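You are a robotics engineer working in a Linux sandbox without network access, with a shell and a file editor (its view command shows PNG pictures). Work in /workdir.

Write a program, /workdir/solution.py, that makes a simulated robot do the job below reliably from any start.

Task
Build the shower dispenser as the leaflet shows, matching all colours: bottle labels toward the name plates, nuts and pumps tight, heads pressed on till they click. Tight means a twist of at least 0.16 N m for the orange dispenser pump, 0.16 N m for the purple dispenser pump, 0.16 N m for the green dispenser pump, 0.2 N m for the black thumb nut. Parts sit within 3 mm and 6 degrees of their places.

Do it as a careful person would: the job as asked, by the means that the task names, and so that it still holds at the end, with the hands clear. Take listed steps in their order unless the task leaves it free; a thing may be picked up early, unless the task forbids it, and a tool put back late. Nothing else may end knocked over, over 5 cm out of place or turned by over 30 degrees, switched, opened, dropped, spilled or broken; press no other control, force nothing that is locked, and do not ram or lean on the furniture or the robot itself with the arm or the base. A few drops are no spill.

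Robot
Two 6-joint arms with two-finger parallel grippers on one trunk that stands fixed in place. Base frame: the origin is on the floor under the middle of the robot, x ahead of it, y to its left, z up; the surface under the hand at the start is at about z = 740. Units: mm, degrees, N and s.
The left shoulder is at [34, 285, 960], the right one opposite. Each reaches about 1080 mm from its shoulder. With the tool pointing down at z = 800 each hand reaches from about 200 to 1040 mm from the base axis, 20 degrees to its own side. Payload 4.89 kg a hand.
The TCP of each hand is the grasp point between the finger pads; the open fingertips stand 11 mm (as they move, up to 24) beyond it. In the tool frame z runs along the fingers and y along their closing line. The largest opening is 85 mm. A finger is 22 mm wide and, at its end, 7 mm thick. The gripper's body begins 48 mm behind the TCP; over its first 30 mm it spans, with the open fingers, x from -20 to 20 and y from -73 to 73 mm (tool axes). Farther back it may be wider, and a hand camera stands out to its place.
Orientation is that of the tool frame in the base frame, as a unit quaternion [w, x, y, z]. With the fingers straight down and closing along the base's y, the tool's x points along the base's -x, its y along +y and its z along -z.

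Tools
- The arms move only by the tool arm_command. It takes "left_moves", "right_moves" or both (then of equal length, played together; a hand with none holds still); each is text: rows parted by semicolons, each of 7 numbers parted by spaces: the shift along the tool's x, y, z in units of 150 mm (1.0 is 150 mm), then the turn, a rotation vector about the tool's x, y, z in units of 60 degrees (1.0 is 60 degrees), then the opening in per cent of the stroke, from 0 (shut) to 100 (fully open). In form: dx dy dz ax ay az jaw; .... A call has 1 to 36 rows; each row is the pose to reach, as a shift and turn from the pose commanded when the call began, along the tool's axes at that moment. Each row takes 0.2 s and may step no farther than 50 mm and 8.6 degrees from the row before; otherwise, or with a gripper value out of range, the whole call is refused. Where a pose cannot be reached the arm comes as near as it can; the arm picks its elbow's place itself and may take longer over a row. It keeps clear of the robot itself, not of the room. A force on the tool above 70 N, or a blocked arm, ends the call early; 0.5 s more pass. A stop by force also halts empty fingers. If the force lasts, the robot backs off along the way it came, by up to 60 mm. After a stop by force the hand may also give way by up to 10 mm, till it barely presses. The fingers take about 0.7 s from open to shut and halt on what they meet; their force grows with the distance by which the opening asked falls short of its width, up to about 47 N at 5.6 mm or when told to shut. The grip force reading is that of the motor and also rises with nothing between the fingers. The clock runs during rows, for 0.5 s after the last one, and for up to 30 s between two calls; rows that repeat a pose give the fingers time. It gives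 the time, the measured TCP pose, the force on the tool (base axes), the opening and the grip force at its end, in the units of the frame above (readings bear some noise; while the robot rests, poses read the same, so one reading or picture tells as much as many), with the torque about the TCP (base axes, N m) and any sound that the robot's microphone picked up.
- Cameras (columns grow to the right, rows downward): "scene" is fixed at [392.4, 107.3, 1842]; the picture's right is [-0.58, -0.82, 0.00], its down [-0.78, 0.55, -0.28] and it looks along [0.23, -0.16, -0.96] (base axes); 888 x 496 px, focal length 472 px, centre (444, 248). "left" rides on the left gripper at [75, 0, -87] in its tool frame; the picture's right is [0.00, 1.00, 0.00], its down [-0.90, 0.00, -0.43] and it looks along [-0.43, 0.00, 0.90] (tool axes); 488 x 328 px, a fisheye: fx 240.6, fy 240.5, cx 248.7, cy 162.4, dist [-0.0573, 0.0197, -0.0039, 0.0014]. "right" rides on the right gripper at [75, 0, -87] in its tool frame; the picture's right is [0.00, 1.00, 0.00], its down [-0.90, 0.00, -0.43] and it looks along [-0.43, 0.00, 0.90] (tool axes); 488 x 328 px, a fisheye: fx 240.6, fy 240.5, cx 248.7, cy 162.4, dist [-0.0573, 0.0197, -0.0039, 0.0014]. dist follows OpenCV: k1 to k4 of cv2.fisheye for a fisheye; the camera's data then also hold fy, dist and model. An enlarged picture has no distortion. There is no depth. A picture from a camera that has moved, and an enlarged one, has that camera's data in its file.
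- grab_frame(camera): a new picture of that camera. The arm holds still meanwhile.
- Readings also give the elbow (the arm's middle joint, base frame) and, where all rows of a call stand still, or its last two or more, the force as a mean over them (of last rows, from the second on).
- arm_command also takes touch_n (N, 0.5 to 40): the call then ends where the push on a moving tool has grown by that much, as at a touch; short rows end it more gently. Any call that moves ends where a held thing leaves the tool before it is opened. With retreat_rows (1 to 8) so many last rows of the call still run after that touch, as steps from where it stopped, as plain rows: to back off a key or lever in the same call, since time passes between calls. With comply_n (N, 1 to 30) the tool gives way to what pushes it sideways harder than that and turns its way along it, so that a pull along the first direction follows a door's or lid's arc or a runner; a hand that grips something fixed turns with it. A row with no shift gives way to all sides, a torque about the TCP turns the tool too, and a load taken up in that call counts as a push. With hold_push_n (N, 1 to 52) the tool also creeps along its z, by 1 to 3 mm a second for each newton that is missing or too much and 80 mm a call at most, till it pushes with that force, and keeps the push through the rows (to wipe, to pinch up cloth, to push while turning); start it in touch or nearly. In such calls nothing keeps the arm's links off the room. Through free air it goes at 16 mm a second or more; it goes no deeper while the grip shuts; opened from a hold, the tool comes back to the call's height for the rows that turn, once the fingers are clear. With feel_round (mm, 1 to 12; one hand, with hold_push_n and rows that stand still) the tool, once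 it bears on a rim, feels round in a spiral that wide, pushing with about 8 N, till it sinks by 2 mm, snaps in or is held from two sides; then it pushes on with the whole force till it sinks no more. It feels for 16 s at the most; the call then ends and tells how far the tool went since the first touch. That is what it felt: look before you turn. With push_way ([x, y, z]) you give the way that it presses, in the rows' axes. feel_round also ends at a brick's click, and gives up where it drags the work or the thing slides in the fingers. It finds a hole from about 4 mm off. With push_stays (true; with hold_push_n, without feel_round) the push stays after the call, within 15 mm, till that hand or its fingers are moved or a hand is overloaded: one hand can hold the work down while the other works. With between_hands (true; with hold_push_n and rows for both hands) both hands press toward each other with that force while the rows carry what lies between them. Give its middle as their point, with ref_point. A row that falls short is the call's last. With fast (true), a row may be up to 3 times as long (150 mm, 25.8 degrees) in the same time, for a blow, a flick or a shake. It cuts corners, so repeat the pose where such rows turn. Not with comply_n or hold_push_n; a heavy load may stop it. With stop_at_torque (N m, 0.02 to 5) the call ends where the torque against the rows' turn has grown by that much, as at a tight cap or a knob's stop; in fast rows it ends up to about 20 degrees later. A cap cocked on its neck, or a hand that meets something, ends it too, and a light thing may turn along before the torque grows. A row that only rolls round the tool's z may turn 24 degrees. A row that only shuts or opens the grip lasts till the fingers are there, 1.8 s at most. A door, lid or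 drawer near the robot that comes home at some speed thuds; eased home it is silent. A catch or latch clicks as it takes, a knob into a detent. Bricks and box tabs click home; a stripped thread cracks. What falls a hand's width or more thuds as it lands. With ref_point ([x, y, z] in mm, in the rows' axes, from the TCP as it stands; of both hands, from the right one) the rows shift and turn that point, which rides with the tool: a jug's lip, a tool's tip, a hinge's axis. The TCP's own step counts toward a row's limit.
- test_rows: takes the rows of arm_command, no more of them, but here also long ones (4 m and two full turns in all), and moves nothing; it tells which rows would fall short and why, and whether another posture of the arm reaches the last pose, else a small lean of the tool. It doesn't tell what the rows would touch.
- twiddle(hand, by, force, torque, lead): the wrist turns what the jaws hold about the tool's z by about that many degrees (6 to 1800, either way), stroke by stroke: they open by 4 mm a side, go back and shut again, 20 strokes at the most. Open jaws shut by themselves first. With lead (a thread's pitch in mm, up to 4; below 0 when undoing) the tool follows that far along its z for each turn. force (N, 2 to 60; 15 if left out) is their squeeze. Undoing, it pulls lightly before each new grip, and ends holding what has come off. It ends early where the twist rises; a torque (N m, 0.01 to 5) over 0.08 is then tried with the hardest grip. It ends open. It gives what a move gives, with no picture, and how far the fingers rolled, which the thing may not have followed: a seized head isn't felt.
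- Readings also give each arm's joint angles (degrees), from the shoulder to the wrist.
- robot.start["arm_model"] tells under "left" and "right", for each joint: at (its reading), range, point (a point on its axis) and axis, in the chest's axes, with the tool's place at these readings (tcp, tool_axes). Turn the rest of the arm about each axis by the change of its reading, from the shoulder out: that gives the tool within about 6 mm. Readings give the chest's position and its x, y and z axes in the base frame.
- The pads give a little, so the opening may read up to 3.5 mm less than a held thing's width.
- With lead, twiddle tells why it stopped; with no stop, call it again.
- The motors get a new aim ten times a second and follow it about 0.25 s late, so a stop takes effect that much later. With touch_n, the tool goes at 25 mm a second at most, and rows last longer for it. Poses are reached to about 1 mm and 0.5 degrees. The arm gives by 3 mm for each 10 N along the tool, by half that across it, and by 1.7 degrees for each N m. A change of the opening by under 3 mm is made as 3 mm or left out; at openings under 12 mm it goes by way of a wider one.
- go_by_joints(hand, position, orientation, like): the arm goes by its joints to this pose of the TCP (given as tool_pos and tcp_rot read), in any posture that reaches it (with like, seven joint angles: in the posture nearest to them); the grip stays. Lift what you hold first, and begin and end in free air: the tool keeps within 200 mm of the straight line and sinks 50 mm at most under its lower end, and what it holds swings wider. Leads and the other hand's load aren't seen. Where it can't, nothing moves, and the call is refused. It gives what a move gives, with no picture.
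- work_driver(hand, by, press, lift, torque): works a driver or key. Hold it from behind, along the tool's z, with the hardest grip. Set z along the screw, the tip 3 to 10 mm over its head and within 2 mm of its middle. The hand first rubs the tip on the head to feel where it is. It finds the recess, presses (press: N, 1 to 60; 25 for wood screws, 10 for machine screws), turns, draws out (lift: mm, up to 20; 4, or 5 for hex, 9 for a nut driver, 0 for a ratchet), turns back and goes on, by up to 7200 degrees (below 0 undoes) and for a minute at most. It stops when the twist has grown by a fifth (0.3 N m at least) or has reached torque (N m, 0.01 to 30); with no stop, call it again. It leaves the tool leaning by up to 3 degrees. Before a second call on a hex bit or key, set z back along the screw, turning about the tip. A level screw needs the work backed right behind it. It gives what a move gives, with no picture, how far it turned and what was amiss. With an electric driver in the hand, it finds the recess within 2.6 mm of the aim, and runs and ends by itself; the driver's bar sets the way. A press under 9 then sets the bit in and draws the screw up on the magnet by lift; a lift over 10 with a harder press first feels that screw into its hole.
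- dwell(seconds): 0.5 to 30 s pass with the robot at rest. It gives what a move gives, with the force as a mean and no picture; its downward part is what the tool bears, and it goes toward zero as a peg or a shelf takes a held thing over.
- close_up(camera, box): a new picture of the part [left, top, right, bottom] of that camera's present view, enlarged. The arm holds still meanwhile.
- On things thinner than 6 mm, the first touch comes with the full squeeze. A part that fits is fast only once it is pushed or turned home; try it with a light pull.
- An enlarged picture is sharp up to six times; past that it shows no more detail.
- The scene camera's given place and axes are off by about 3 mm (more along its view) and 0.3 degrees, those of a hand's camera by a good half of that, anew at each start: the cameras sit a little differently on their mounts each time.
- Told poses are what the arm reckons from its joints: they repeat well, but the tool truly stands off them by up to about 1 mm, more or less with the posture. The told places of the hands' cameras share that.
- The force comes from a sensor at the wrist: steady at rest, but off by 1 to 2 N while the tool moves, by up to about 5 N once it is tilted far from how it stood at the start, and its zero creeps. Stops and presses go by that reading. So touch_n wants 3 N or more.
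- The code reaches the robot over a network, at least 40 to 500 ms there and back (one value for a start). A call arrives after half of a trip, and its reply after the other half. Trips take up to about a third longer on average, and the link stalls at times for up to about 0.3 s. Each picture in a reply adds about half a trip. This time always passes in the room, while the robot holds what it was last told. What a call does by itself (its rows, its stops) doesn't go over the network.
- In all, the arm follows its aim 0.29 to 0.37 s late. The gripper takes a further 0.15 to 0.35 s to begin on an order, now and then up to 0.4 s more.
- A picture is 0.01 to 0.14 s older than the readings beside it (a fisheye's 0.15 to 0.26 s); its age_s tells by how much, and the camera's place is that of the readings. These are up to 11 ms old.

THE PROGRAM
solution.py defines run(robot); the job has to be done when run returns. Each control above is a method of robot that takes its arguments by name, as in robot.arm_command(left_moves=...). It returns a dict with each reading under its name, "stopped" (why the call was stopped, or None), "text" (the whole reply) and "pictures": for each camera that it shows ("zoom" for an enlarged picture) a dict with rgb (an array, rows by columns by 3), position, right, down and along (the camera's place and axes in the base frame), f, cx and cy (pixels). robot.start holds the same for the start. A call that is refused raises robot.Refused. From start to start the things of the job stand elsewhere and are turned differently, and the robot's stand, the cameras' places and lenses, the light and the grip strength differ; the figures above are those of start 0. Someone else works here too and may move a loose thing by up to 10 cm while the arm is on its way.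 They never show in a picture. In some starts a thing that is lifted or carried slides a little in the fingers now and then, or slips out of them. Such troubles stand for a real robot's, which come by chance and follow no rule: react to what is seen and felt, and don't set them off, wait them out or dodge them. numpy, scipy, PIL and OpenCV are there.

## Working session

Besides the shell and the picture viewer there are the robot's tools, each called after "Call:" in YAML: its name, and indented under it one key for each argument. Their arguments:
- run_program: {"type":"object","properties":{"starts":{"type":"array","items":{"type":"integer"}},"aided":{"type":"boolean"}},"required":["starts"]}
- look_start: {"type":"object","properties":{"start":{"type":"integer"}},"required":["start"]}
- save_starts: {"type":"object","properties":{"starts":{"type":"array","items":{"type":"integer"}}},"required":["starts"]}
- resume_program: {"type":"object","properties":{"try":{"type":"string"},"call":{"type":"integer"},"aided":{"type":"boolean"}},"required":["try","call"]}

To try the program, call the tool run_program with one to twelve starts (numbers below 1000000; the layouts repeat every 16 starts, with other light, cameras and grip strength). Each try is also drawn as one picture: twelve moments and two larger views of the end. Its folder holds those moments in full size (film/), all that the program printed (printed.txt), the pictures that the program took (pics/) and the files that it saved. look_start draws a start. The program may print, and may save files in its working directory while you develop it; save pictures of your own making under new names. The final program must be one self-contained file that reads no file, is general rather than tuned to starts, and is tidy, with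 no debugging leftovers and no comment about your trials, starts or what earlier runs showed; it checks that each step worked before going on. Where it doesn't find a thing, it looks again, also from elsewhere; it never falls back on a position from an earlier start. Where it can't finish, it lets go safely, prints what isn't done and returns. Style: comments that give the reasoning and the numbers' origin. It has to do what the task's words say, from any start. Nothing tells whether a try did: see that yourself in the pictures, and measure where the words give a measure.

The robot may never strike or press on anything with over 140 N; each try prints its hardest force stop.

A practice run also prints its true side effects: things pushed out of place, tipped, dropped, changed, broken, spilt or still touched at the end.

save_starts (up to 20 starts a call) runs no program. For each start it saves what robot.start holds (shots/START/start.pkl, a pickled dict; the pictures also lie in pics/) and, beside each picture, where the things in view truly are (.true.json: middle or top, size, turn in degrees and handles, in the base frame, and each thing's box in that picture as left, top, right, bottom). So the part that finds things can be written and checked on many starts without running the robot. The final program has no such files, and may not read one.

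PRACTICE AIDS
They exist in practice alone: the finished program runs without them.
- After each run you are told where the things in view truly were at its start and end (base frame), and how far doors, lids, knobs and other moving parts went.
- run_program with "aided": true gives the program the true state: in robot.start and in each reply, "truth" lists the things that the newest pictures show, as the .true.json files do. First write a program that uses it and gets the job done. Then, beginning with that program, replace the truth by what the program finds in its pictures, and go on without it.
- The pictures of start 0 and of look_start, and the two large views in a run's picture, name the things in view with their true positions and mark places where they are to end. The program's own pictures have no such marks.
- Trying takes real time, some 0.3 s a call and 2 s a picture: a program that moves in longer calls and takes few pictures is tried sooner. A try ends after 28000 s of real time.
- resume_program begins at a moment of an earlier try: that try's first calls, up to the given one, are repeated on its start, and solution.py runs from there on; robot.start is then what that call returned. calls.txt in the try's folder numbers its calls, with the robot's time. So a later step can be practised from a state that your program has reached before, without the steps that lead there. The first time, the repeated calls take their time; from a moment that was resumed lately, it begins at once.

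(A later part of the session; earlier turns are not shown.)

```bash
cd /workdir/dev; cat src/20_arm.py src/30_view.py
```

```text
# ---------------------------------------------------------------------------------------------
# Arms
# ---------------------------------------------------------------------------------------------

# roll is the last joint's angle and balls are points along the links. spare tells how far the arm
# is from its limits: 1 stands for 5 degrees at a joint, or 10 mm from full stretch or the trunk.
Posture = collections.namedtuple("Posture", "roll balls spare")
OUT_OF_REACH = Posture(0.0, None, -np.inf)


class Arm:
    """One arm: its kinematics, and moves given as poses in the base frame."""

    # Link lengths, read off arm_model: upper arm, forearm, sideways offset of the wrist,
    # wrist link, and from the wrist's crossing point to the TCP.
    UPPER, FORE, OFFSET, WRIST, HAND = 425.0, 392.0, 134.0, 100.0, 242.0
    ROLL_LIMIT = 168.0  # the last joint stops at 175

    def __init__(self, robot, side):
        self.robot, self.side = robot, side
        self.sign = 1 if side == "left" else -1
        model = robot.start["arm_model"][side]
        self.shoulder = vec(*robot.start["chest position"]) + model["point"][0]
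        self.ranges = np.array(model["range"], float)
        self.lens = robot.start["pictures"][side]
        self.camera = Camera()
        self.heard = ""
        self.way_in = []  # the last poses by which the hand came down from free air
        self.mishaps = []  # poses that it failed to reach, or to grip at
        self.read(robot.start)
        self.jaw = min(self.width, FULL_OPEN)

    def read(self, reply):
        w, x, y, z = reply[self.side + "_tcp_rot"]
        self.T = pose(reply[self.side + "_tool_pos"], Rotation.from_quat([x, y, z, w]).as_matrix())
        self.width = reply[self.side + "_gripper_width"]
        self.force = vec(*reply[self.side + "_ft_force"])
        self.torque = vec(*reply[self.side + "_ft_torque"])
        self.stopped, self.text = reply["stopped"], reply["text"]
        self.heard += "".join(line for line in self.text.split("\n") if line.startswith("heard"))

    def solve(self, T):
        """Inverse kinematics, elbow up."""
        z = T[:3, 2]
        crossing = T[:3, 3] - self.HAND * z
        reach = crossing - self.shoulder
        if norm(reach[:2]) < 2 * self.OFFSET:
            return OUT_OF_REACH
        bearing = np.radians(heading(reach)) + self.sign * np.arcsin(self.OFFSET / norm(reach[:2]))
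        ahead = vec(np.cos(bearing), np.sin(bearing), 0)
        left = vec(-ahead[1], ahead[0], 0)
        link = unit(np.cross(z, left))
        wrist = crossing - self.WRIST * link + self.sign * self.OFFSET * left
        span = wrist - self.shoulder
        cosine = (span @ span - self.UPPER ** 2 - self.FORE ** 2) / (2 * self.UPPER * self.FORE)
        if abs(cosine) > 1:
            return OUT_OF_REACH
        bend = np.arccos(cosine)
        upper = (np.arctan2(span @ ahead, span[2])
                 - np.arctan2(self.FORE * np.sin(bend), self.UPPER + self.FORE * cosine))
        pitch = upper + bend - np.arctan2(link @ ahead, link[2]) + np.pi / 2
        elbow = self.shoulder + self.UPPER * (np.sin(upper) * ahead + np.cos(upper) * Z)
        corner = crossing - self.WRIST * link
        balls = np.array([crossing + 70 * z, crossing, crossing - 25 * z, corner, corner - 25 * link,
                          *np.linspace(wrist, elbow, 5)])
        angles, (low, high) = np.degrees([upper, bend, pitch]), self.ranges[[1, 3, 4]].T
        spare = min(*(angles - low) / 5, *(high - angles) / 5, (1 - abs(cosine)) / 0.05,
                    (box_distance(balls - TRUNK.centre, TRUNK.half, 0).min() - 110) / 10,
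                    (0.95 - abs(z @ left)) / 0.05)  # the last is the wrist's singularity
        return Posture(np.degrees(np.arctan2(-T[:3, 1] @ link, -T[:3, 0] @ link)), balls, spare)

    def reaches(self, T):
        """Whether a pose is in reach, with enough to spare for later corrections."""
        posture = self.solve(T)
        return posture.spare > 1.2 and abs(posture.roll) < self.ROLL_LIMIT

    def dislike(self, T):
        """A cost for poses like those that went wrong, so that a retry is made another way."""
        return 40 * sum(norm((T - bad)[:3, 3]) < 60 and norm((T - bad)[:3, :3]) < 0.45 for bad in self.mishaps)

    def line(self, start, end, step, angle, spare):
        """Poses along a straight line, or None. The hand turns the way that its roll allows."""
        (yaw0, lean0), (yaw1, lean1) = yaw_and_lean(start), yaw_and_lean(end)
        shift, short = end[:3, 3] - start[:3, 3], wrap(yaw1 - yaw0)
        for spin in (short, short - np.copysign(360, short)):
            count = int(max(norm(shift) / step, (abs(spin) + norm(lean1 - lean0)) / angle)) + 1
            poses = [tool_down(start[:3, 3] + f * shift, yaw0 + f * spin, lean0 + f * (lean1 - lean0))
                     for f in np.arange(count + 1) / count]
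            rolls, _, spares = zip(*map(self.solve, poses))
            rolls = np.abs(np.unwrap(rolls, period=360))
            # An arm that starts near a limit may go on, as long as it gets no nearer.
            if (min(spares) > min(spare, spares[0] - 0.1)
                    and rolls.max() < max(self.ROLL_LIMIT + 4, rolls[0] + 1)):
                return poses[1:]
        return None

    def call(self, control, **arguments):
        try:
            self.read(getattr(self.robot, control)(**arguments))
        except self.robot.Refused as refusal:
            raise Trouble(f"{control} was refused: {refusal}")

    def play(self, rows, **options):
        """Plays rows of (pose, opening). True if they all ran."""
        while rows:
            back, lines = inverse(self.T), []
            for T, jaw in rows[:36]:
                step = back @ T
                rotvec = turn_of(step[:3, :3])
                if norm(rotvec) > 170:  # a rotation vector flips at half a turn
                    break
                numbers = [*step[:3, 3] / 150, *rotvec / 60, 100 * jaw / FULL_OPEN]
                lines.append(" ".join(f"{n:.5f}" for n in numbers))
                self.jaw = jaw
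            self.call("arm_command", **{self.side + "_moves": ";".join(lines)}, **options)
            if self.stopped:
                return False
            rows = rows[len(lines):]
        return True

    def move(self, *goals, step=42.0, opening=None, **options):
        """Goes through the goals in straight lines. True if nothing stopped it.

        The arm follows about 0.35 s late, so two rows of rest at each goal keep it from
        cutting the corner. A new opening is taken up after the first goal.
        """
        rows, here, jaw = [], self.T, self.jaw
        for goal in goals:
            line = self.line(here, goal, step, 7.5, spare=0.1)
            if line is None:
                raise Trouble(f"the {self.side} arm cannot go that way")
            if goal is goals[-1] or not np.allclose(here, goal):
                rows += [(T, jaw) for T in line + [goal] * 2]
            here, jaw = goal, jaw if opening is None else opening
        return self.play(rows, **options)

    def go(self, *goals, **options):
        """A move through free air, which has to arrive; what a push has left over is made up."""
        for way in (goals, goals[-1:]):
            if not self.move(*way, **options):
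                break
            off = inverse(goals[-1]) @ self.T
            if norm(off[:3, 3]) < 4 and norm(turn_of(off[:3, :3])) < 3:
                return
        if "left the tool" not in self.text:
            self.mishaps.append(goals[-1])
        raise Trouble(f"the {self.side} arm did not arrive: {self.stopped or 'out of reach'}")

    def set_jaw(self, opening):
        """A row that only works the grip lasts till the fingers are there."""
        self.play([(self.T, min(opening, FULL_OPEN))] * 2)

    def look(self, points):
        """An enlarged picture of these points by the hand's camera."""
        picture = self.robot.close_up(camera=self.side, box=zoom_box(self, points))["pictures"]["zoom"]
        return View(picture, self.camera, [Thing(Shape(finger_blocks(self.width) + HAND_BODY[:1]), self.T)])


# ---------------------------------------------------------------------------------------------
# Pictures
# ---------------------------------------------------------------------------------------------

COLOURS = ("orange", "purple", "green")


def ramp(values, low, high):
    return np.clip((values - low) / (high - low), 0, 1)


def disc(size):
    size = 2 * int(max(size, 1) / 2) + 1
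    return cv2.getStructuringElement(cv2.MORPH_ELLIPSE, (size, size))


def sample(image, uv):
    uv = uv.astype(np.float32)
    return cv2.remap(image, uv[..., 0], uv[..., 1], cv2.INTER_LINEAR, borderMode=cv2.BORDER_REPLICATE)


class Camera:
    """What is learnt about a camera: how it really sits, and how it renders the board's colour."""

    def __init__(self):
        self.error = np.eye(4)
        self.tint = vec(-0.11, -0.03)  # log(R/G) and log(B/G) of the board in white light


class View:
    """A picture without distortion, with its camera's pose."""

    def __init__(self, picture, camera, hand=()):
        self.camera, self.hand = camera, hand
        self.rgb = picture["rgb"].astype(np.float32)
        self.smooth = cv2.GaussianBlur(self.rgb, (0, 0), 0.8)
        self.size = vec(*self.rgb.shape[1::-1])
        self.f, self.centre = picture["f"], vec(picture["cx"], picture["cy"])
        self.told = pose(picture["position"], np.array([picture[k] for k in ("right", "down", "along")]).T)
        logs = np.log(cv2.GaussianBlur(self.rgb, (0, 0), 1.3) + 8)
        self.chroma = logs[..., [0, 2]] - logs[..., [1]]
        self.light = logs.mean(2)
        self.paints, self.tones = {}, {}
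        self.screen = self.depth = np.full(self.light.shape, np.inf, np.float32)

    def depths(self, things):
        """For each pixel, the distance of the nearest of these things."""
        cells = self.pixels(4)
        rays = self.ray(cells).reshape(-1, 3)
        depth = np.full(len(rays), 1e6)
        for thing in things:
            uv = self.project(thing.points)
            if (uv.max(0) > 0).all() and (uv.min(0) < self.size).all():
                depth = np.minimum(depth, thing.entry(self.eye, rays))
        depth = cv2.erode(depth.reshape(cells.shape[:2]).astype(np.float32), disc(3))
        return cv2.resize(depth, self.light.shape[::-1], interpolation=cv2.INTER_NEAREST)

    def behind(self, things, ground=()):
        """This view with the hand and these things standing in it, where they may hide others."""
        view = copy.copy(self)
        view.screen = self.depths([*things, *self.hand])
        view.depth = np.minimum(view.screen, self.depths(ground))
        return view

    @property
    def T(self):
        return self.told @ self.camera.error

    @property
    def eye(self):
        return self.T[:3, 3]

    def project(self, points):
        local = apply(inverse(self.T), points)
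        return self.centre + self.f * local[..., :2] / np.maximum(local[..., 2:], 5.0)

    def scale(self, points):
        """Pixels to the millimetre at these points."""
        return self.f / np.maximum(self.distance(points), 5.0)

    def distance(self, points):
        return (points - self.eye) @ self.T[:3, 2]

    def pixels(self, cell=1):
        """The middles of the picture's pixels, or of square cells of them."""
        return np.stack(np.meshgrid(*(np.arange((cell - 1) / 2, n, cell) for n in self.size)), -1)

    def ray(self, uv):
        """Rays through pixels, each reaching 1 mm along the camera's axis."""
        return (uv - self.centre) / self.f @ self.T[:3, :2].T + self.T[:3, 2]

    def on_level(self, uv, z):
        ray = self.ray(uv)
        return self.eye + ray * (z - self.eye[2]) / np.minimum(ray[..., 2:], -0.01)

    def holds(self, uv, margin=3):
        return np.all((uv > margin) & (uv < self.size - 1 - margin), axis=-1)

    def shows(self, points):
        """Which points are in the picture, and not behind anything."""
        uv = self.project(points)
        seen = self.holds(uv)
        u, v = uv[seen].round().astype(int).T
        seen[seen] = self.distance(points[seen]) < self.depth[v, u] + 4
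        return seen

    def hidden(self, point):
        """A mask of what stands nearer than a point."""
        return self.screen < self.distance(point) - 4

    def tone(self, blur):
        """The blurred logarithm of the picture: differences in it don't depend on the light."""
        if blur not in self.tones:
            self.tones[blur] = cv2.GaussianBlur(np.log(self.rgb + 20), (0, 0), blur)
        return self.tones[blur]

    def draw(self, things, grow=0):
        """A mask of what the things cover."""
        mask = np.zeros(self.light.shape, np.uint8)
        for thing in things:
            for block in thing.shape.blocks:
                uv = np.clip(self.project(apply(thing.T, block.points)), -2e4, 2e4)
                cv2.fillConvexPoly(mask, cv2.convexHull((uv * 8).astype(np.int32)), 1, shift=3)
        return (cv2.dilate(mask, disc(2 * grow)) if grow else mask) > 0

    def paint(self, colour, scale):
        """How much each pixel looks like a part of this colour, from 0 to 1.

        Shadows and lamps move a colour along the warm axis only; across it lie green and purple.
        Against the board's tint, warm is 0.3 for the table, 0.55 for wood and 0.8 and more for
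        orange; magenta is -0.04 for the board and 0.07 for the table and a nut.
        """
        if colour not in self.paints:
            red, blue = np.moveaxis(self.chroma - self.camera.tint.astype(np.float32), 2, 0)
            warm, magenta = red - blue, red + 0.65 * blue
            lit = ramp(self.light, 2.7, 3.0)  # the colour of near black is noise
            if colour == "green":
                paint = ramp(-magenta, 0.12, 0.24) * ramp(-red, -0.1, 0.0) * lit
            elif colour == "purple":
                paint = ramp(magenta, 0.14, 0.28) * ramp(blue, 0.0, 0.12) * lit
            elif colour == "orange":
                paint = ramp(warm, 0.45, 0.72) * ramp(red, 0.12, 0.22) * lit
            else:
                # Darker than what lies around it, and neither board-green nor table-warm.
                span = 2 * int(20 * scale) + 1
                around = cv2.morphologyEx(self.light, cv2.MORPH_CLOSE, np.ones((span, span), np.uint8))
                dark = around - self.light
                grey = (ramp(magenta, -0.01, 0.03) * ramp(-magenta, -0.24, -0.16)
                        * ramp(0.1 * dark - warm, -0.26, -0.16))
                paint = np.maximum(grey * ramp(dark, 0.06, 0.2),
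                                   ramp(dark, 0.75, 1.0) * ramp(-warm, -0.45, -0.3) * ramp(-abs(magenta), -0.25, -0.15))
            self.paints[colour] = paint.astype(np.float32)
        return self.paints[colour]

    def changes(self, earlier, level):
        """A mask of what differs from an earlier view that was taken from about the same place."""
        before = sample(earlier.tone(1), earlier.project(self.on_level(self.pixels(), level)))
        now = self.tone(1) - np.median(self.tone(1) - before, (0, 1))  # the exposure varies
        # What stands over that level is up to a pixel out of register.
        beyond = np.maximum(now - cv2.dilate(before, disc(3)), cv2.erode(before, disc(3)) - now)
        return beyond.max(2) > 0.09


def blobs(mask, scale, gap=2):
    """A mask's solid patches, joined over gaps (mm): (middle, area in square mm, mask) for each."""
    mask = cv2.morphologyEx(mask.astype(np.uint8), cv2.MORPH_CLOSE, disc(gap * scale))
    mask = cv2.morphologyEx(mask, cv2.MORPH_OPEN, disc(5 * scale))
    count, labels, stats, middles = cv2.connectedComponentsWithStats(mask)
    return [(middles[i], stats[i, cv2.CC_STAT_AREA] / scale ** 2, labels == i) for i in range(1, count)]


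def zoom_box(arm, points):
    """The part of a hand camera's fisheye picture that holds these points."""
    local = apply(inverse(arm.T @ CAMERA), points)
    lens = arm.lens
    K = np.array([[lens["f"], 0, lens["cx"]], [0, lens["fy"], lens["cy"]], [0, 0, 1]])
    uv = cv2.fisheye.distortPoints((local[:, :2] / np.maximum(local[:, 2:], 1))[None], K,
                                   np.asarray(lens["dist"], float))[0]
    size = vec(*lens["rgb"].shape[1::-1]) - 1
    middle = np.clip((uv.min(0) + uv.max(0)) / 2, 30, size - 30)
    half = np.maximum(np.ptp(uv, axis=0) / 2, 30)
    return [int(n) for n in (*np.maximum(middle - half, 0), *np.minimum(middle + half, size))]


# ---------------------------------------------------------------------------------------------
# Fitting a shape to pictures
# ---------------------------------------------------------------------------------------------

# The ways in which a fit may move a thing: columns of (shift, turn) in the base frame.
FREE = np.eye(6)
ON_TABLE = FREE[:, [0, 1, 5]]
LEVEL = FREE[:, [0, 1, 2, 5]]


def edges(thing, view, count=40):
    """Points on a thing's visible edges: in space, in the picture, their normals there, and
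    whether they are on the outline of its coloured part (the normal then points outward)."""
    shape, points, along, hulls = thing.shape, [], [], []
    for block in shape.outlined:
        corners = apply(thing.T, block.points)
        uv = view.project(corners).astype(np.float32)
        loop = cv2.convexHull(uv, returnPoints=False)[:, 0]
        hulls.append(uv[loop])
        loop = np.append(loop, loop[0])
        steps = np.diff(uv[loop], axis=0)
        way = np.append(0, np.cumsum(np.hypot(*steps.T)))
        at = (np.arange(count) + 0.5) * way[-1] / count
        i = np.searchsorted(way, at) - 1
        share = ((at - way[i]) / (way[i + 1] - way[i]))[:, None]
        points.append(corners[loop[i]] * (1 - share) + corners[loop[i + 1]] * share)
        along.append(steps[i])
    marks = apply(thing.T, shape.marks)
    points = np.vstack(points + [marks.mean(1)])
    along = np.vstack(along + [view.project(marks[:, 1]) - view.project(marks[:, 0])])
    normals = along[:, ::-1] * (1, -1) / np.maximum(np.hypot(*along.T), 1e-9)[:, None]
    uv = view.project(points)
    outer = np.arange(len(uv)) < count * (min(1, len(hulls)) if shape is PUMP else len(hulls))
    for hull in hulls:
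        side = np.roll(hull, -1, axis=0) - hull
        offset = (uv + normals)[:, None] - hull
        outer &= (offset[..., 0] * side[:, 1] - offset[..., 1] * side[:, 0]).max(1) > 0
    seen = view.shows(points) & (thing.entry(view.eye, points - view.eye) > 1)
    return points[seen], uv[seen], normals[seen], outer[seen]


def edge_profiles(thing, view, width, rough):
    """How strong an edge lies at each offset (mm) across each of the thing's edge points.

    rough goes by the colour mask alone, which draws a poor first guess in from farther away.
    """
    points, uv, normals, outer = edges(thing, view)
    if rough:
        points, uv, normals, outer = points[outer], uv[outer], normals[outer], outer[outer]
    if len(points) < 4:
        return None
    scale = float(view.scale(points).mean())
    pitch = max(0.7, width * scale / 14)
    steps = pitch * np.arange(-int(width * scale / pitch) - 2, int(width * scale / pitch) + 3)
    lines = uv[:, None] + steps[:, None] * normals[:, None]
    if thing.colour:
        paint = view.paint(thing.colour, scale)
        gap = max(pitch, 2.0) * normals[:, None]
        falls = (sample(paint, lines - gap) - sample(paint, lines + gap))[:, 1:-1]
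    if rough:
        strength = np.maximum(falls, 0)
    else:
        beside = normals[:, None, ::-1] * (1.5, -1.5)
        tones = sum(sample(view.smooth, lines + k * beside) for k in (-1, 0, 1)) / 3
        slope = np.linalg.norm(tones[:, 2:] - tones[:, :-2], axis=2) / (2 * min(pitch, 1.5))
        slope /= tones.mean((1, 2))[:, None] + 20
        strength = slope / (slope + 0.06)  # a change of 6 % a pixel counts half
        if thing.colour:
            strength[outer] *= 0.55 + 0.45 * falls[outer]
    return points, uv, normals, strength, steps[1:-1] / scale


def edge_equations(thing, view, width, rough):
    """For each edge found: its point, the way that moves it across, its offset and its weight."""
    profiles = edge_profiles(thing, view, width, rough)
    if profiles is None:
        return np.zeros((0, 3)), np.zeros((0, 3)), np.zeros(0), np.zeros(0)
    points, uv, normals, strength, offsets = profiles
    peaks = (strength[:, 1:-1] >= strength[:, :-2]) & (strength[:, 1:-1] >= strength[:, 2:])
    merit = peaks * strength[:, 1:-1] * np.exp(-(offsets[1:-1] / width) ** 2)
    rows, best = np.arange(len(points)), merit.argmax(1) + 1
    before, peak, after = (strength[rows, best + k] for k in (-1, 0, 1))
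    shift = np.clip(0.5 * (before - after) / np.minimum(before - 2 * peak + after, -1e-6), -0.5, 0.5)
    found = offsets[best] + shift * (offsets[1] - offsets[0])
    across = np.c_[normals, -(normals * (uv - view.centre)).sum(1) / view.f] @ view.T[:3, :3].T
    return points, across, found, ramp(peak * (merit.max(1) > 0), 0.12, 0.6)


def moved(T, twist, pivot):
    """T after a small twist (shift, turn in radians) about a pivot."""
    R = turn(np.degrees(twist[3:]))
    return pose(pivot + R @ (T[:3, 3] - pivot) + twist[:3], R @ T[:3, :3])


def robust_step(rows, found, weights, width, damping):
    """Least squares in which edges far from the others' consensus lose their say."""
    step, say = np.zeros(rows.shape[1]), weights
    for _ in range(4):
        step = np.linalg.solve(rows.T @ (rows * say[:, None]) + np.diag(damping), rows.T @ (say * found))
        say = weights / (1 + ((found - rows @ step) / (0.25 * width)) ** 2)
    return step


def fit(thing, views, ways, widths, rough=False):
    """Moves a thing till its edges lie on those in the views."""
    for width in widths:
        parts = [edge_equations(thing, view, width, rough) for view in views]
        points, across, found, weights = (np.concatenate(column) for column in zip(*parts))
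        rows = np.c_[across, np.cross(points - thing.middle, across)] @ ways
        damping = 0.05 * (ways ** 2).T @ vec(1, 1, 1, 200, 200, 200)
        twist = ways @ robust_step(rows, found, weights, width, damping)
        thing = thing.at(moved(thing.T, twist, thing.middle))
    return thing


def support(thing, views):
    """The mean edge strength within half a millimetre of the thing's edges, from 0 to 1."""
    values = []
    for view in views:
        profiles = edge_profiles(thing, view, 1.0, False)
        if profiles is not None:
            strength, offsets = profiles[3:]
            values.append(strength[:, np.abs(offsets) <= 0.5].max(1))
    return float(np.concatenate(values).mean()) if values else 0.0


def overlap(thing, views, patches):
    """Intersection over union of the thing's outline with its colour patch in each view."""
    both = either = 0
    for view, patch in zip(views, patches):
        drawn = view.draw([thing]) & ~view.hidden(thing.middle)
        both += np.count_nonzero(drawn & patch)
        either += np.count_nonzero(drawn | patch)
    return both / max(either, 1)


def lattice(reach, step):
    """Shifts within a reach along x, y and z."""
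    spans = [step * np.arange(-int(r / step), int(r / step) + 1) for r in reach]
    return np.stack(np.meshgrid(*spans), -1).reshape(-1, 3)


def slide(thing, views, reach, step):
    return best_shift(thing, views, lattice(reach, step), step)


def best_shift(thing, views, shifts, step):
    """The one of these shifts, a step apart, that puts a thing's edges on the strongest edges
    of the views. Gives the shifted thing and that strength."""
    total, count = np.zeros(len(shifts)), 0
    for view in views:
        points, _, normals, _ = edges(thing, view)
        if len(points) == 0:
            continue
        blur = max(0.8, 0.4 * step * float(view.scale(thing.middle)))
        uv, tone = view.project(points[None] + shifts[:, None]), view.tone(round(blur))
        slope = np.linalg.norm(sample(tone, uv + blur * normals) - sample(tone, uv - blur * normals), axis=2)
        total += (slope / (slope + 0.15) * view.holds(uv)).sum(1)
        count += len(points)
    return thing.at(shifted(thing.T, shifts[total.argmax()])), total.max() / max(count, 1)


def calibrate(things, views, camera, widths):
    """Fits level things and, with them, the error of the camera that took all the views.

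    Seen with the hand turned and leant several ways, a misplaced camera makes a thing seem to
    move; the one error that keeps it still is the camera's.
    """
    for width in widths:
        rows, found, weights = [], [], []
        for (k, thing), view in itertools.product(enumerate(things), views):
            points, across, offsets, weight = edge_equations(thing, view, width, False)
            row = np.zeros((len(points), 7 + 3 * len(things)))
            R = view.T[:3, :3]
            row[:, :6] = -np.c_[across @ R, np.cross(points - view.eye, across) @ R]
            row[:, 6] = across[:, 2]  # all stand on the same board
            row[:, 7 + 3 * k:10 + 3 * k] = np.c_[across, np.cross(points - thing.middle, across)] @ ON_TABLE
            rows.append(row), found.append(offsets), weights.append(weight)
        damping = vec(0.3, 0.3, 0.3, 3e4, 3e4, 3e4, 0.05, *[0.05, 0.05, 100] * len(things))
        step = robust_step(np.vstack(rows), np.concatenate(found), np.concatenate(weights), width, damping)
        camera.error = camera.error @ pose(step[:3], turn(np.degrees(step[3:6])))
        things = [thing.at(moved(thing.T, ON_TABLE @ step[7 + 3 * k:10 + 3 * k] + FREE[2] * step[6], thing.middle))
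                  for k, thing in enumerate(things)]
    return things
```

```bash
cd /workdir/dev; cat src/40_recognise.py
```

```text
# ---------------------------------------------------------------------------------------------
# Telling how a part lies
# ---------------------------------------------------------------------------------------------

def attitudes(shape):
    """A spread of the ways in which a part can stand, lean or lie."""
    spins = range(0, 360, 45) if shape is HEAD else (0,)
    if shape is BOTTLE:
        standing = [turn(a * Z) for a in range(0, 90, 15)]
    else:
        standing = [turn(a * Z) @ turn(tilt * Y) for a in spins for tilt in (0, 180)]
    tilts = {NUT: (20, 40, 60, 90, 135), HEAD: (45, 90)}.get(shape, (90,))
    step = 45 if shape is HEAD else 15
    return standing + [turn(a * Z) @ turn(tilt * Y) @ turn(spin * Z)
                       for a in range(0, 360, step) for tilt in tilts for spin in spins]


def crossing(views, pixels):
    """The point nearest to the rays through these pixels."""
    across = [np.eye(3) - np.outer(ray, ray) for ray in map(unit, map(View.ray, views, pixels))]
    return np.linalg.solve(sum(across), sum(a @ view.eye for a, view in zip(across, views)))


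def patch_near(view, colour, point, size):
    """The patch of a colour at a point, with the pieces that a label or a gleam has cut off."""
    scale, uv = float(view.scale(point)), view.project(point)
    painted = (view.paint(colour, scale) > 0.5) & ~view.hidden(point)
    pieces = [b for b in blobs(painted, scale) if norm(b[0] - uv) < size * scale]
    if not pieces:
        return None
    main = max(pieces, key=lambda b: b[1] / (1 + (norm(b[0] - uv) / (0.5 * size * scale)) ** 2))[2]
    near = cv2.dilate(main.astype(np.uint8), disc(6 * scale)) > 0
    return np.any([mask for _, _, mask in pieces if (mask & near).any()], axis=0)


CLOSING_IN = (3, 3, 2, 2, 1.5, 1.2, 1, 1)  # how far off, in mm, edges are sought in each round


def resting(shape, R, point, level):
    """The pose in which a shape, turned by R, rests on a level with its middle over a point."""
    return pose((*(point - R @ shape.bulk)[:2], level - (shape.points @ R[2]).min()), R)


def plain_to_see(thing, views):
    """Whether a thing's edges, and its colour if it has one, show where they should.

    Right fits have a support of 0.55 to 0.85 in each view. Print and clutter give as much at
    times, but not the colour; that may in turn be lost to a gleam in one of the views.
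    """
    supports = [s for s in (support(thing, [view]) for view in views) if s > 0] or [0]
    if min(supports) < 0.42 or np.mean(supports) < 0.5:
        return False
    paints = [paint_on(thing, view) for view in views] if thing.colour else [1]
    return np.mean([p for p in paints if p is not None] or [0]) > 0.45


def relief(things, near, reach):
    """A function that gives the height of the things' top under points near a point."""
    cells = near * (1, 1, 0) + lattice((reach, reach, 0), 1.5)
    eye = vec(*near[:2], 1e5)  # so far up that its rays fall straight
    things = [t for t in things if Obstacles([t]).gaps(near[None], 2 * reach)[0] < 2 * reach]
    shares = np.min([t.entry(eye, cells - eye) for t in things] + [np.ones(len(cells))], axis=0)
    heights = (eye[2] * (1 - shares)).reshape(round(len(cells) ** 0.5), -1).astype(np.float32)
    return lambda points: cv2.remap(heights, ((points[..., :2] - cells[0, :2]) / 1.5).astype(np.float32), None,
                                    cv2.INTER_NEAREST, borderMode=cv2.BORDER_REPLICATE)


def ways_to_lie(shape, near, things, step):
    """How a spacer or the bar can lie on and against things: (attitude, places of its middle).

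    For each heading and place, it leans the way that lets its middle come lowest.
    """
    height_under = relief(things, near, 45 + shape.radius)
    spots = near * (1, 1, 0) + lattice((45, 45, 0), step)
    if shape is BAR:
        points = lattice((1, 13, 0), 1) * (20, 9, 0) - 4 * Z
        leans = [turn(pitch * X) @ turn(roll * Y) for pitch in (0, 3, -3, 7, -7, 13, -13, 20, -20, 28, -28)
                 for roll in (0, 15, -15, 33, -33, 52, -52, 75, -75)]
    else:
        points = np.vstack([ring(15, z, count=12)[:, 0] for z in np.linspace(-47.5, 47.5, 20)])
        leans = [turn((90 + side * pitch) * X) for pitch in (0, *range(4, 40, 4), 45, 52, 60, 70) for side in (1, -1)]
        yield np.eye(3), spots + np.outer(height_under((spots[:, None] + points[:12])).max(1) + 47.5, Z)
    for yaw in range(0, 180, 3 if shape is BAR else 5):
        attitudes = [turn(yaw * Z) @ lean for lean in leans]
        levels = np.array([(height_under(spots[:, None] + points @ R.T) - points @ R[2]).max(1) for R in attitudes])
        for k in np.unique(levels.argmin(0)):
            yield attitudes[k], (spots + np.outer(levels[k], Z))[levels.argmin(0) == k]


def gleam_on(thing, view):
    """How much brighter a thing is than what lies close round it."""
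    inside = view.draw([thing])
    around = view.draw([thing], 5 * view.scale(thing.middle)) & ~inside
    return view.light[inside].mean() - view.light[around].mean() if inside.any() and around.any() else 0.0


def recognise_metal(shape, views, near, things):
    """Bare metal mirrors what is round it, so its edges have to tell where it is.

    A gleam or a shadow can pass for an edge. A fit that is misled by one tends to hover or to
    sink into something, or it leaves part of the gleam outside.
    """
    step, bare, obstacles = 4.0 if shape is BAR else 2.5, [view.behind([]) for view in views], Obstacles(things)
    slid = [best_shift(Thing(shape, pose(near - R @ shape.bulk, R)), bare, places - near, step)
            for R, places in ways_to_lie(shape, near, things, step)]
    guesses = [fit(guess, views, ways, step * vec(1, 0.8, 0.6, 0.5, 0.4, 0.3))
               for guess, _ in sorted(slid, key=lambda s: -s[1])[:25] for ways in (ON_TABLE, FREE)]

    def in_sight(guess):
        return sum(len(edges(guess, v)[0]) for v in views) / max(sum(len(edges(guess, v)[0]) for v in bare), 1)

    def merit(guess):
        gap = obstacles.gaps(apply(guess.T, shape.skin), 5.0).min()
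        gleam = np.mean([gleam_on(guess, view) for view in views])
        return support(guess, views) + GLEAM * gleam + 0.3 * in_sight(guess) - 0.04 * abs(gap)

    return max((g for g in guesses if in_sight(g) > 0.5 and plain_to_see(g, views)), key=merit, default=None)


GLEAM = 1.0
def recognise(shape, colour, views, near, things):
    """The pose of a part near a point, from two or more views, or None.

    things are what it may lie on, the board and the table first.
    """
    if colour is None:
        return recognise_metal(shape, views, near, things)
    levels = [t.points[:, 2].max() for t in things[:2]]
    patches = [patch_near(view, colour, near, shape.radius + 25) for view in views]
    if any(patch is None for patch in patches):
        return None
    middle = crossing(views, [np.argwhere(p).mean(0)[::-1] for p in patches])
    guesses = [Thing(shape, pose(middle - R @ shape.bulk, R), colour) for R in attitudes(shape)]
    if colour in COLOURS:
        guesses.sort(key=lambda guess: -overlap(guess, views, patches))
        wide = 0.15 * shape.radius + 2
        guesses = [fit(g, views, FREE, wide * vec(1, 1, 0.7, 0.5), rough=True) for g in guesses[:16]]
    else:  # a black part's patch takes in its shadow, so go by the edges alone
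        flat = [Thing(shape, resting(shape, turn(tilt * Y), middle, level), colour)
                for tilt in (0, 180) for level in levels]
        slid = [slide(g, views, (4.5, 4.5, 9), 1.5) for g in guesses]
        slid += [slide(g, views, (12, 12, 0), 1.0) for g in flat]
        guesses = [guess for guess, _ in sorted(slid, key=lambda s: -s[1])[:16]]
    guesses = [fit(guess, views, FREE, CLOSING_IN) for guess in guesses]
    guesses = [g for g in guesses if g.points[:, 2].min() > min(levels) - 4 and plain_to_see(g, views)
               and overlap(g, views, patches) > (0.55 if colour in COLOURS else 0.3)]
    return max(guesses, key=lambda g: support(g, views) + 0.2 * overlap(g, views, patches), default=None)


def ways_to_slip(thing, T, pads):
    """How a thing can move between the pads of a tool at T: it slides along the tool's x and z
    and swings about its y, and a head may spin about its own axis."""
    turns = [(T[:3, 1], pads)] + [(thing.T[:3, 2], thing.T[:3, 3])] * (thing.shape is HEAD)
    return np.array([(*T[:3, 0], 0, 0, 0), (*T[:3, 2], 0, 0, 0)]
                    + [(*np.cross(axis, thing.middle - pivot), *axis) for axis, pivot in turns]).T


def after_slip(thing, views, T, pads):
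    """A held thing where it now is. One camera tells depth poorly, so a slip has to fit clearly
    better than none, the more so the farther it goes, and it can't go upward."""
    ways = ways_to_slip(thing, T, pads)
    starts = [(dx, dz, swung, 0) for dx in (0, -4, 4) for dz in (0, 4, 8, 13) for swung in (0, -7, 7, -15, 15)]
    if thing.shape is HEAD:
        starts += [(0, dz, 0, spun) for dz in (0, 4) for spun in (-30, -20, -10, 10, 20, 30)]
    seen = []
    for dx, dz, *angles in starts:
        twist = ways @ vec(dx, dz, *np.radians(angles))[:ways.shape[1]]
        guess = thing.at(moved(thing.T, twist, thing.middle))
        for free in [ways] + [ways[:, 2:]] * (dx == dz == 0):
            seen.append(fit(guess, views, free, (3, 2, 1.5, 1, 1, 0.8)))

    def merit(guess):
        slid = apply(guess.T @ inverse(thing.T), pads) - pads
        return support(guess, views) - 0.065 - 0.008 * norm(slid) - 0.1 * max(0, slid[2] - 1)

    best = max(seen, key=merit)
    return best if merit(best) > support(thing, views) else thing


def paint_on(thing, view):
    """How much of the thing's colour shows where it should be; None if that place is hidden."""
    body = Thing(Shape(thing.shape.blocks[:1]), thing.T)
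    drawn = view.draw([body])
    seen = drawn & ~view.hidden(thing.middle)
    if not view.holds(view.project(body.points)).all() or seen.sum() <= 0.5 * drawn.sum():
        return None
    return float(view.paint(thing.colour, float(view.scale(thing.middle)))[seen].mean())


def nut_likeness(view, mask, point):
    """Above 0 for a dark patch that could be a nut: solid, and sharp-edged unlike a shadow."""
    scale = float(view.scale(point))
    solid = cv2.morphologyEx(mask.astype(np.uint8), cv2.MORPH_OPEN, disc(10 * scale)) > 0
    if not 150 < solid.sum() / scale ** 2 < 1600:
        return 0.0
    middle = view.on_level(np.argwhere(solid).mean(0)[::-1], point[2])
    lying = [np.eye(3)] + [turn(a * Z) @ turn(80 * Y) for a in range(0, 360, 30)]
    sharpness = max(slide(Thing(NUT, pose(middle - R @ NUT.bulk, R)), [view], (5, 5, 0), 1.0)[1] for R in lying)
    return 100 * (sharpness - 0.4)


def label_signs(bottle, views):
    """For each of a bottle's four sides, the jump in colour at the upper and lower edges of
    where a label would be (79 and 28 mm up); None for a side that is not in sight."""
    signs = []
    for quarter in range(4):
        side, jumps = bottle.T @ upright((0, 0, 0), 90 * quarter), []
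        for view, (on, off) in itertools.product(views, ((75, 84), (33, 22))):
            on, off = (apply(side, [(22, y, z) for y in range(-14, 15, 2)]) for z in (on, off))
            seen = view.shows(on) & view.shows(off)
            if unit(view.eye - on[7]) @ side[:3, 0] > 0.2 and seen.sum() > 7:
                on, off = (sample(view.chroma, view.project(p[seen])[None])[0] for p in (on, off))
                jumps.append(np.median(np.linalg.norm(on - off, axis=1)))
        signs.append(float(np.mean(jumps)) if len(jumps) > 1 else None)
    return signs


def plate_colours(bracket, view):
    """The colours of the name plates, bay by bay."""
    shares = {}
    for y, colour in itertools.product(BAY_Y, COLOURS):
        points = apply(bracket.T, [(-30, y + dy, z) for dy in range(-22, 23, 2) for z in (9, 11, 13, 15, 17)])
        shares[y, colour] = sample(view.paint(colour, 1.0), view.project(points)[None]).mean()
    return max(itertools.permutations(COLOURS), key=lambda order: sum(shares[key] for key in zip(BAY_Y, order)))


def find_board(view, level):
    """The board's pose from a wide view, or None: an oblong of its size that is less red than
    the table round it, with the bright bar and bracket on it."""
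    cell = 5.0
    x, y = np.meshgrid(np.arange(200, 1150, cell), np.arange(-800, 800, cell), indexing="ij")
    uv = view.project(np.stack([x, y, np.full_like(x, level)], -1))
    red, light = sample(view.chroma[..., 0], uv), sample(view.light, uv)
    red = np.clip(red - np.percentile(red, 60), -0.2, 0.0)
    light = np.clip(light - cv2.medianBlur((light * 40).astype(np.uint8), 31) / np.float32(40), 0.0, 0.4)
    offsets = np.stack(np.meshgrid(np.arange(-330, 331, cell), np.arange(-470, 471, cell), indexing="ij"), -1)

    def rise(image, yaw, middle, half):
        beyond = (np.abs(offsets @ turn(yaw * Z)[:2, :2] - middle[:2]) - half).max(2)
        outside, inside = (beyond > 0) & (beyond < 25), (beyond < 0) & (beyond > -25)
        return cv2.filter2D(image, -1, (inside / inside.sum() - outside / outside.sum()).astype(np.float32))

    yaws = range(-16, 17, 2)
    scores = np.array([0.2 * (rise(light, yaw, BAR_AT, (20, 118)) + rise(light, yaw, BRACKET_AT, (30, 118)))
                       - rise(red, yaw, np.zeros(3), BOARD_HALF) for yaw in yaws])
    k, i, j = np.unravel_index(scores.argmax(), scores.shape)
    if scores.max() < 0.08:
        return None
    return fit(Thing(BOARD, upright((x[i, j], y[i, j], level), yaws[k])), [view], ON_TABLE, (12, 9, 6, 5)).T


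def find_leaflet(view, board):
    """The room that the leaflet takes up, behind the board."""
    guesses = [Thing(LEAFLET, board @ upright((260, 0, -BOARD_THICK), yaw) @ pose(R=LEAFLET_LEAN))
               for yaw in range(-20, 21, 4)]
    card = max((slide(guess, [view], (90, 180, 0), 6) for guess in guesses), key=lambda s: s[1])[0]
    return Thing(LEAFLET_ROOM, card.T)
```

```bash
cd /workdir/dev; cat src/50_plan.py
```

```text
# ---------------------------------------------------------------------------------------------
# Planning grips and ways
# ---------------------------------------------------------------------------------------------

def cheapest(options, *stages, patience=60):
    """Best-first search over (cost, option) pairs.

    Each stage turns an option into further pairs, whose costs add up. Gives the cheapest option
    that passes all stages, or None; the last stage, the slow one, is tried only so often.
    """
    order = itertools.count()
    heap = [(cost, next(order), 0, option) for cost, option in options]
    heapq.heapify(heap)
    while heap:
        cost, _, level, option = heapq.heappop(heap)
        if level == len(stages):
            return option
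        patience -= level == len(stages) - 1
        if patience < 0:
            break
        for extra, refined in stages[level](option):
            heapq.heappush(heap, (cost + extra, next(order), level + 1, refined))
    return None


class Obstacles:
    """The blocks of many things, stacked so that all are tested at once."""

    def __init__(self, things):
        pairs = [(thing.T, block) for thing in things for block in thing.shape.blocks]
        self.R = np.array([T[:3, :3] for T, _ in pairs])
        self.centre = np.array([apply(T, block.centre) for T, block in pairs])
        self.half = np.array([block.half for _, block in pairs])
        self.radius = np.array([block.radius for _, block in pairs])
        self.extent = (np.abs(self.R) @ self.half[..., None])[..., 0]

    def gaps(self, points, horizon=35.0):
        """Each point's distance from the nearest block, up to the horizon."""
        near = np.all((self.centre + self.extent > points.min(0) - horizon)
                      & (self.centre - self.extent < points.max(0) + horizon), axis=1)
        local = (points - self.centre[near, None]) @ self.R[near]
        return box_distance(local, self.half[near, None], self.radius[near, None]).min(0, initial=horizon)

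    def hand_gap(self, T, opening):
        points, padding = hand_skin(round(opening))
        return (self.gaps(apply(T, points)) - padding).min()

    def arm_gap(self, arm, T):
        """The arm's joint housings are about 120 mm across."""
        balls = arm.solve(T).balls
        return -np.inf if balls is None else self.gaps(balls, 95.0).min() - 60


@functools.lru_cache(None)
def hand_skin(opening):
    """Points on the gripper, and how much each is padded for the coarser spacing farther back."""
    fingers = finger_blocks(opening)
    groups = [(skin(fingers[0::3], 6), 0), (skin(fingers[1::3], 8), 1),
              (skin(fingers[2::3], 12), 2), (skin(HAND_BODY, 18), 5)]
    return np.vstack([p for p, _ in groups]), np.concatenate([np.full(len(p), pad) for p, pad in groups])


def route(arm, obstacles, floor, start, end, openings, load=None):
    """A clear way, straight up, across and straight down, as (cost, its three corners) or None.

    openings are those on the way up and after it; load holds points of what the hand carries,
    in the tool frame. The way across keeps 150 mm over the floor where the arm can: that clears
    a bottle which someone has put elsewhere.
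    """
    body = hand_skin(round(openings[1]))[0]
    body = body if load is None else np.vstack([body, load])

    def gap(T, opening=openings[1], loaded=load is not None):
        carried = obstacles.gaps(apply(T, load)).min() if loaded else np.inf
        return min(obstacles.hand_gap(T, opening), obstacles.arm_gap(arm, T), carried)

    def rises(low, high, opening):
        least = min(gap(low, opening, False) - 0.5, 0.5)
        poses = np.linspace(low, high, int((high - low)[2, 3] / 15) + 2)
        return all(gap(T, opening, False) > least for T in poses)

    best = None
    for level in (150, 170, 200, 240, 290, 135, 110, 85, 60):
        a, b = (shifted(T, max(0, floor + level - apply(T, body)[:, 2].min()) * Z) for T in (start, end))
        lifts = arm.solve(a).spare > min(0.8, arm.solve(start).spare - 0.1)
        if not (lifts and arm.reaches(b) and gap(b) > 10):
            continue
        needed = np.clip(gap(a) - 1, 2, 10)  # a hand that starts in a tight spot has to get out
        across = gap(a) > needed and arm.line(a, b, 25, 12, spare=0.5)
        if not across:
            continue
        least = min(gap(T) for T in [a] + across)
        cost = 2 * max(0, 25 - least) + 0.1 * max(0, 150 - level)
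        if (least > needed and (best is None or cost < best[0])
                and rises(start, a, openings[0]) and rises(end, b, openings[1])):
            best = cost, (a, b, end)
            if least > 25:
                break
    return best


# Where the pads may bear on each part: the middle of a line along its axis, half of that line's
# length, the width there, the closing direction, how far that may be turned about the axis,
# and a cost. A bottle's flat faces square it to the hand, so they come before its neck.
# A head that lies on its side can only be taken between its back and the tip of its nozzle.
Pinch = collections.namedtuple("Pinch", "point span width across play cost")
PINCHES = {
    BOTTLE: [Pinch(vec(0, 0, 78), 12, 44, X, 0, 0), Pinch(vec(0, 0, 78), 12, 44, Y, 0, 0),
             Pinch(vec(0, 0, 109), 10, 22.5, X, 90, 12)],
    SPACER: [Pinch(vec(0, 0, 84), 10, 15, X, 90, 0)],
    BAR: [Pinch(vec(0, 0, 4), 4, 40, X, 0, 0)],
    NUT: [Pinch(vec(0, 0, 9), 5, 26, X, 90, 0)],
    PUMP: [Pinch(vec(0, 0, 9.5), 7, 33, X, 90, 0)],
    HEAD: [Pinch(vec(0, 0, 9.5), 7, 21, Y, 22, 0), Pinch(vec(7.1, 0, 15), 3, 35.3, X, 18, 25)],
}
# How low the fingertips may be on a part that is fitted, in its own frame. They clear the
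# bottles' shoulders under the bar, and the bar under the nuts and pumps, by 3 mm and more.
LOWEST_TIP = {BAR: 0.5, PUMP: 3.5}

# G is the tool's pose in the part's frame, up the part's direction that is to be on top when it
# is put down, and back how far the tool retreats along its z to get clear of the part.
Grip = collections.namedtuple("Grip", "G width up back")


def closing_directions(thing, pinch):
    """Directions, in the thing's frame, along which the pads may close on a pinch."""
    level = np.cross(thing.T[2, :3], Z) if tilt_of(thing.T) % 180 > 3 else pinch.across
    best = np.clip(wrap(heading(level) - heading(pinch.across), 180), -pinch.play, pinch.play)
    spins = {best, 0} | {a for a in best + np.arange(-165, 180, 15) if -pinch.play <= a <= pinch.play}
    return [(sign * turn(a * Z) @ pinch.across, a) for a in spins for sign in (1, -1)]


def grips(thing, obstacles, pinches, leans, to_side):
    """(cost, grip) pairs for a thing, with the tool at these angles to its axis.

    For each way to turn the tool, it is shifted till the pads cover most of the pinch while
    the fingertips stay off the table, here and where the thing is put down: upright, or on its
    side if so asked.
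    """
    depth, aside = (a.ravel() for a in np.meshgrid((15, 11, 8, 6, 4.5, 3, 1.5, 0), (0, 3, -3, 6, -6, 9, -9)))
    for pinch in pinches:
        along = np.linspace(-pinch.span, pinch.span, 9)
        corners = np.array([(x, s * (pinch.width / 2 + y), 0) for x in (-11, 11) for y in (0, 14) for s in (1, -1)])
        for (closing, spin), lean in itertools.product(closing_directions(thing, pinch), leans):
            approach = turn(lean * closing) @ -Z
            R = np.array([np.cross(closing, approach), closing, approach]).T
            up = np.cross(closing, Z) * np.sign(-approach @ np.cross(closing, Z)) if to_side else Z
            steepness = np.degrees(np.arccos(np.clip([-approach @ thing.T[2, :3], -approach @ up], -1, 1)))
            if steepness.max() > (91 if thing.shape is BOTTLE else 68):
                continue
            tips = pinch.point + depth[:, None] * approach + aside[:, None] * R[:, 0]
            inside = np.minimum(depth[:, None] - along * approach[2], 11 - abs(along * R[2, 0] - aside[:, None]))
            cover = ramp(inside, 0, 4).mean(1)
            ends = tips[:, None] + corners @ R.T
            here = obstacles.gaps(apply(thing.T, ends).reshape(-1, 3)).reshape(len(tips), -1).min(1)
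            sole = (thing.shape.points @ up).min() + 3
            there = 3 + (ends @ up).min(1) - (sole if to_side else LOWEST_TIP.get(thing.shape, sole))
            spare = np.minimum(here, there)
            cost = (30 * (1 - cover) + 8 * np.maximum(3 - spare, 0) + 0.4 * abs(aside) - 0.1 * depth
                    + np.where((cover < 0.35) | (spare < 1.2), np.inf, 0))
            if np.isfinite(cost.min()):
                G = pose(tips[cost.argmin()] - tip_reach(pinch.width) * approach, R)
                local = apply(inverse(G), thing.shape.points)
                back = min(tip_reach(pinch.width) - local[:, 2].min() + 15, 75)
                skew = 0.2 * abs(spin) if pinch.play < 90 else 0
                yield (cost.min() + pinch.cost + skew + (steepness ** 2).sum() / 150 + 6 * (lean != 0),
                       Grip(G, pinch.width, up, back))


def backed_off(T, by):
    return shifted(T, -by * T[:3, 2])


# goal is the part's pose when it is let go, opening the one with which the fingers go round it.
Plan = collections.namedtuple("Plan", "arm thing grip opening goal")
LET_GO = 9.0  # how much wider than a part the fingers open to leave it


def plan_move(arms, ground, others, floor, options, goals):
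    """The best way to move a thing, or None.

    options are (cost, (thing, grip)) pairs; goals gives (cost, pose) pairs for a grip.
    Room to the side is worth a cost; the fingertips are meant to come close to the ground.
    """
    room, everything, ground = Obstacles(others), Obstacles(ground + others), Obstacles(ground)

    def crowding(arm, T, grip, opening):
        """The cost of gripping or letting go at T; infinite if the hand has no room."""
        ready = backed_off(T, grip.back)
        if not (arm.reaches(T) and arm.reaches(ready)):
            return np.inf
        stances = ((T, grip.width), (T, opening), ((T + ready) / 2, opening), (ready, opening))
        gap = min(room.hand_gap(*stance) for stance in stances)
        if (min(gap, ground.hand_gap(T, grip.width), ground.hand_gap(T, opening)) < 1
                or min(everything.arm_gap(arm, T), everything.arm_gap(arm, ready)) < 12):
            return np.inf
        return (3 * max(0, 9 - gap) + abs(arm.solve(T).roll) / 30 + norm(T[:3, 3] - arm.shoulder) / 30
                + arm.dislike(T))

    def take(option):
        thing, grip = option
        T = thing.T @ grip.G
        if Obstacles([thing]).hand_gap(T, grip.width + 6) > 0:
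            for arm in arms:
                cost, opening = min((crowding(arm, T, grip, grip.width + spare) + extra, grip.width + spare)
                                    for spare, extra in ((16, 0), (9, 8)))
                if np.isfinite(cost):
                    yield cost, Plan(arm, thing, grip, opening, None)

    def put(plan):
        for cost, goal in goals(plan.grip):
            cost += crowding(plan.arm, goal @ plan.grip.G, plan.grip, plan.grip.width + LET_GO)
            if np.isfinite(cost):
                yield cost + norm(turn_of(goal[:3, :3] @ plan.thing.T[:3, :3].T)) / 40, plan._replace(goal=goal)

    def carry(plan):
        arm, thing, grip, opening, goal = plan
        load = apply(inverse(grip.G), thing.shape.skin)
        way = route(arm, everything, floor, thing.T @ grip.G, goal @ grip.G, [grip.width] * 2, load)
        ready = backed_off(thing.T @ grip.G, grip.back)
        if way and route(arm, everything, floor, ready, ready, [opening] * 2):
            yield way[0], plan

    return cheapest(options, take, put, carry, patience=1200)
```

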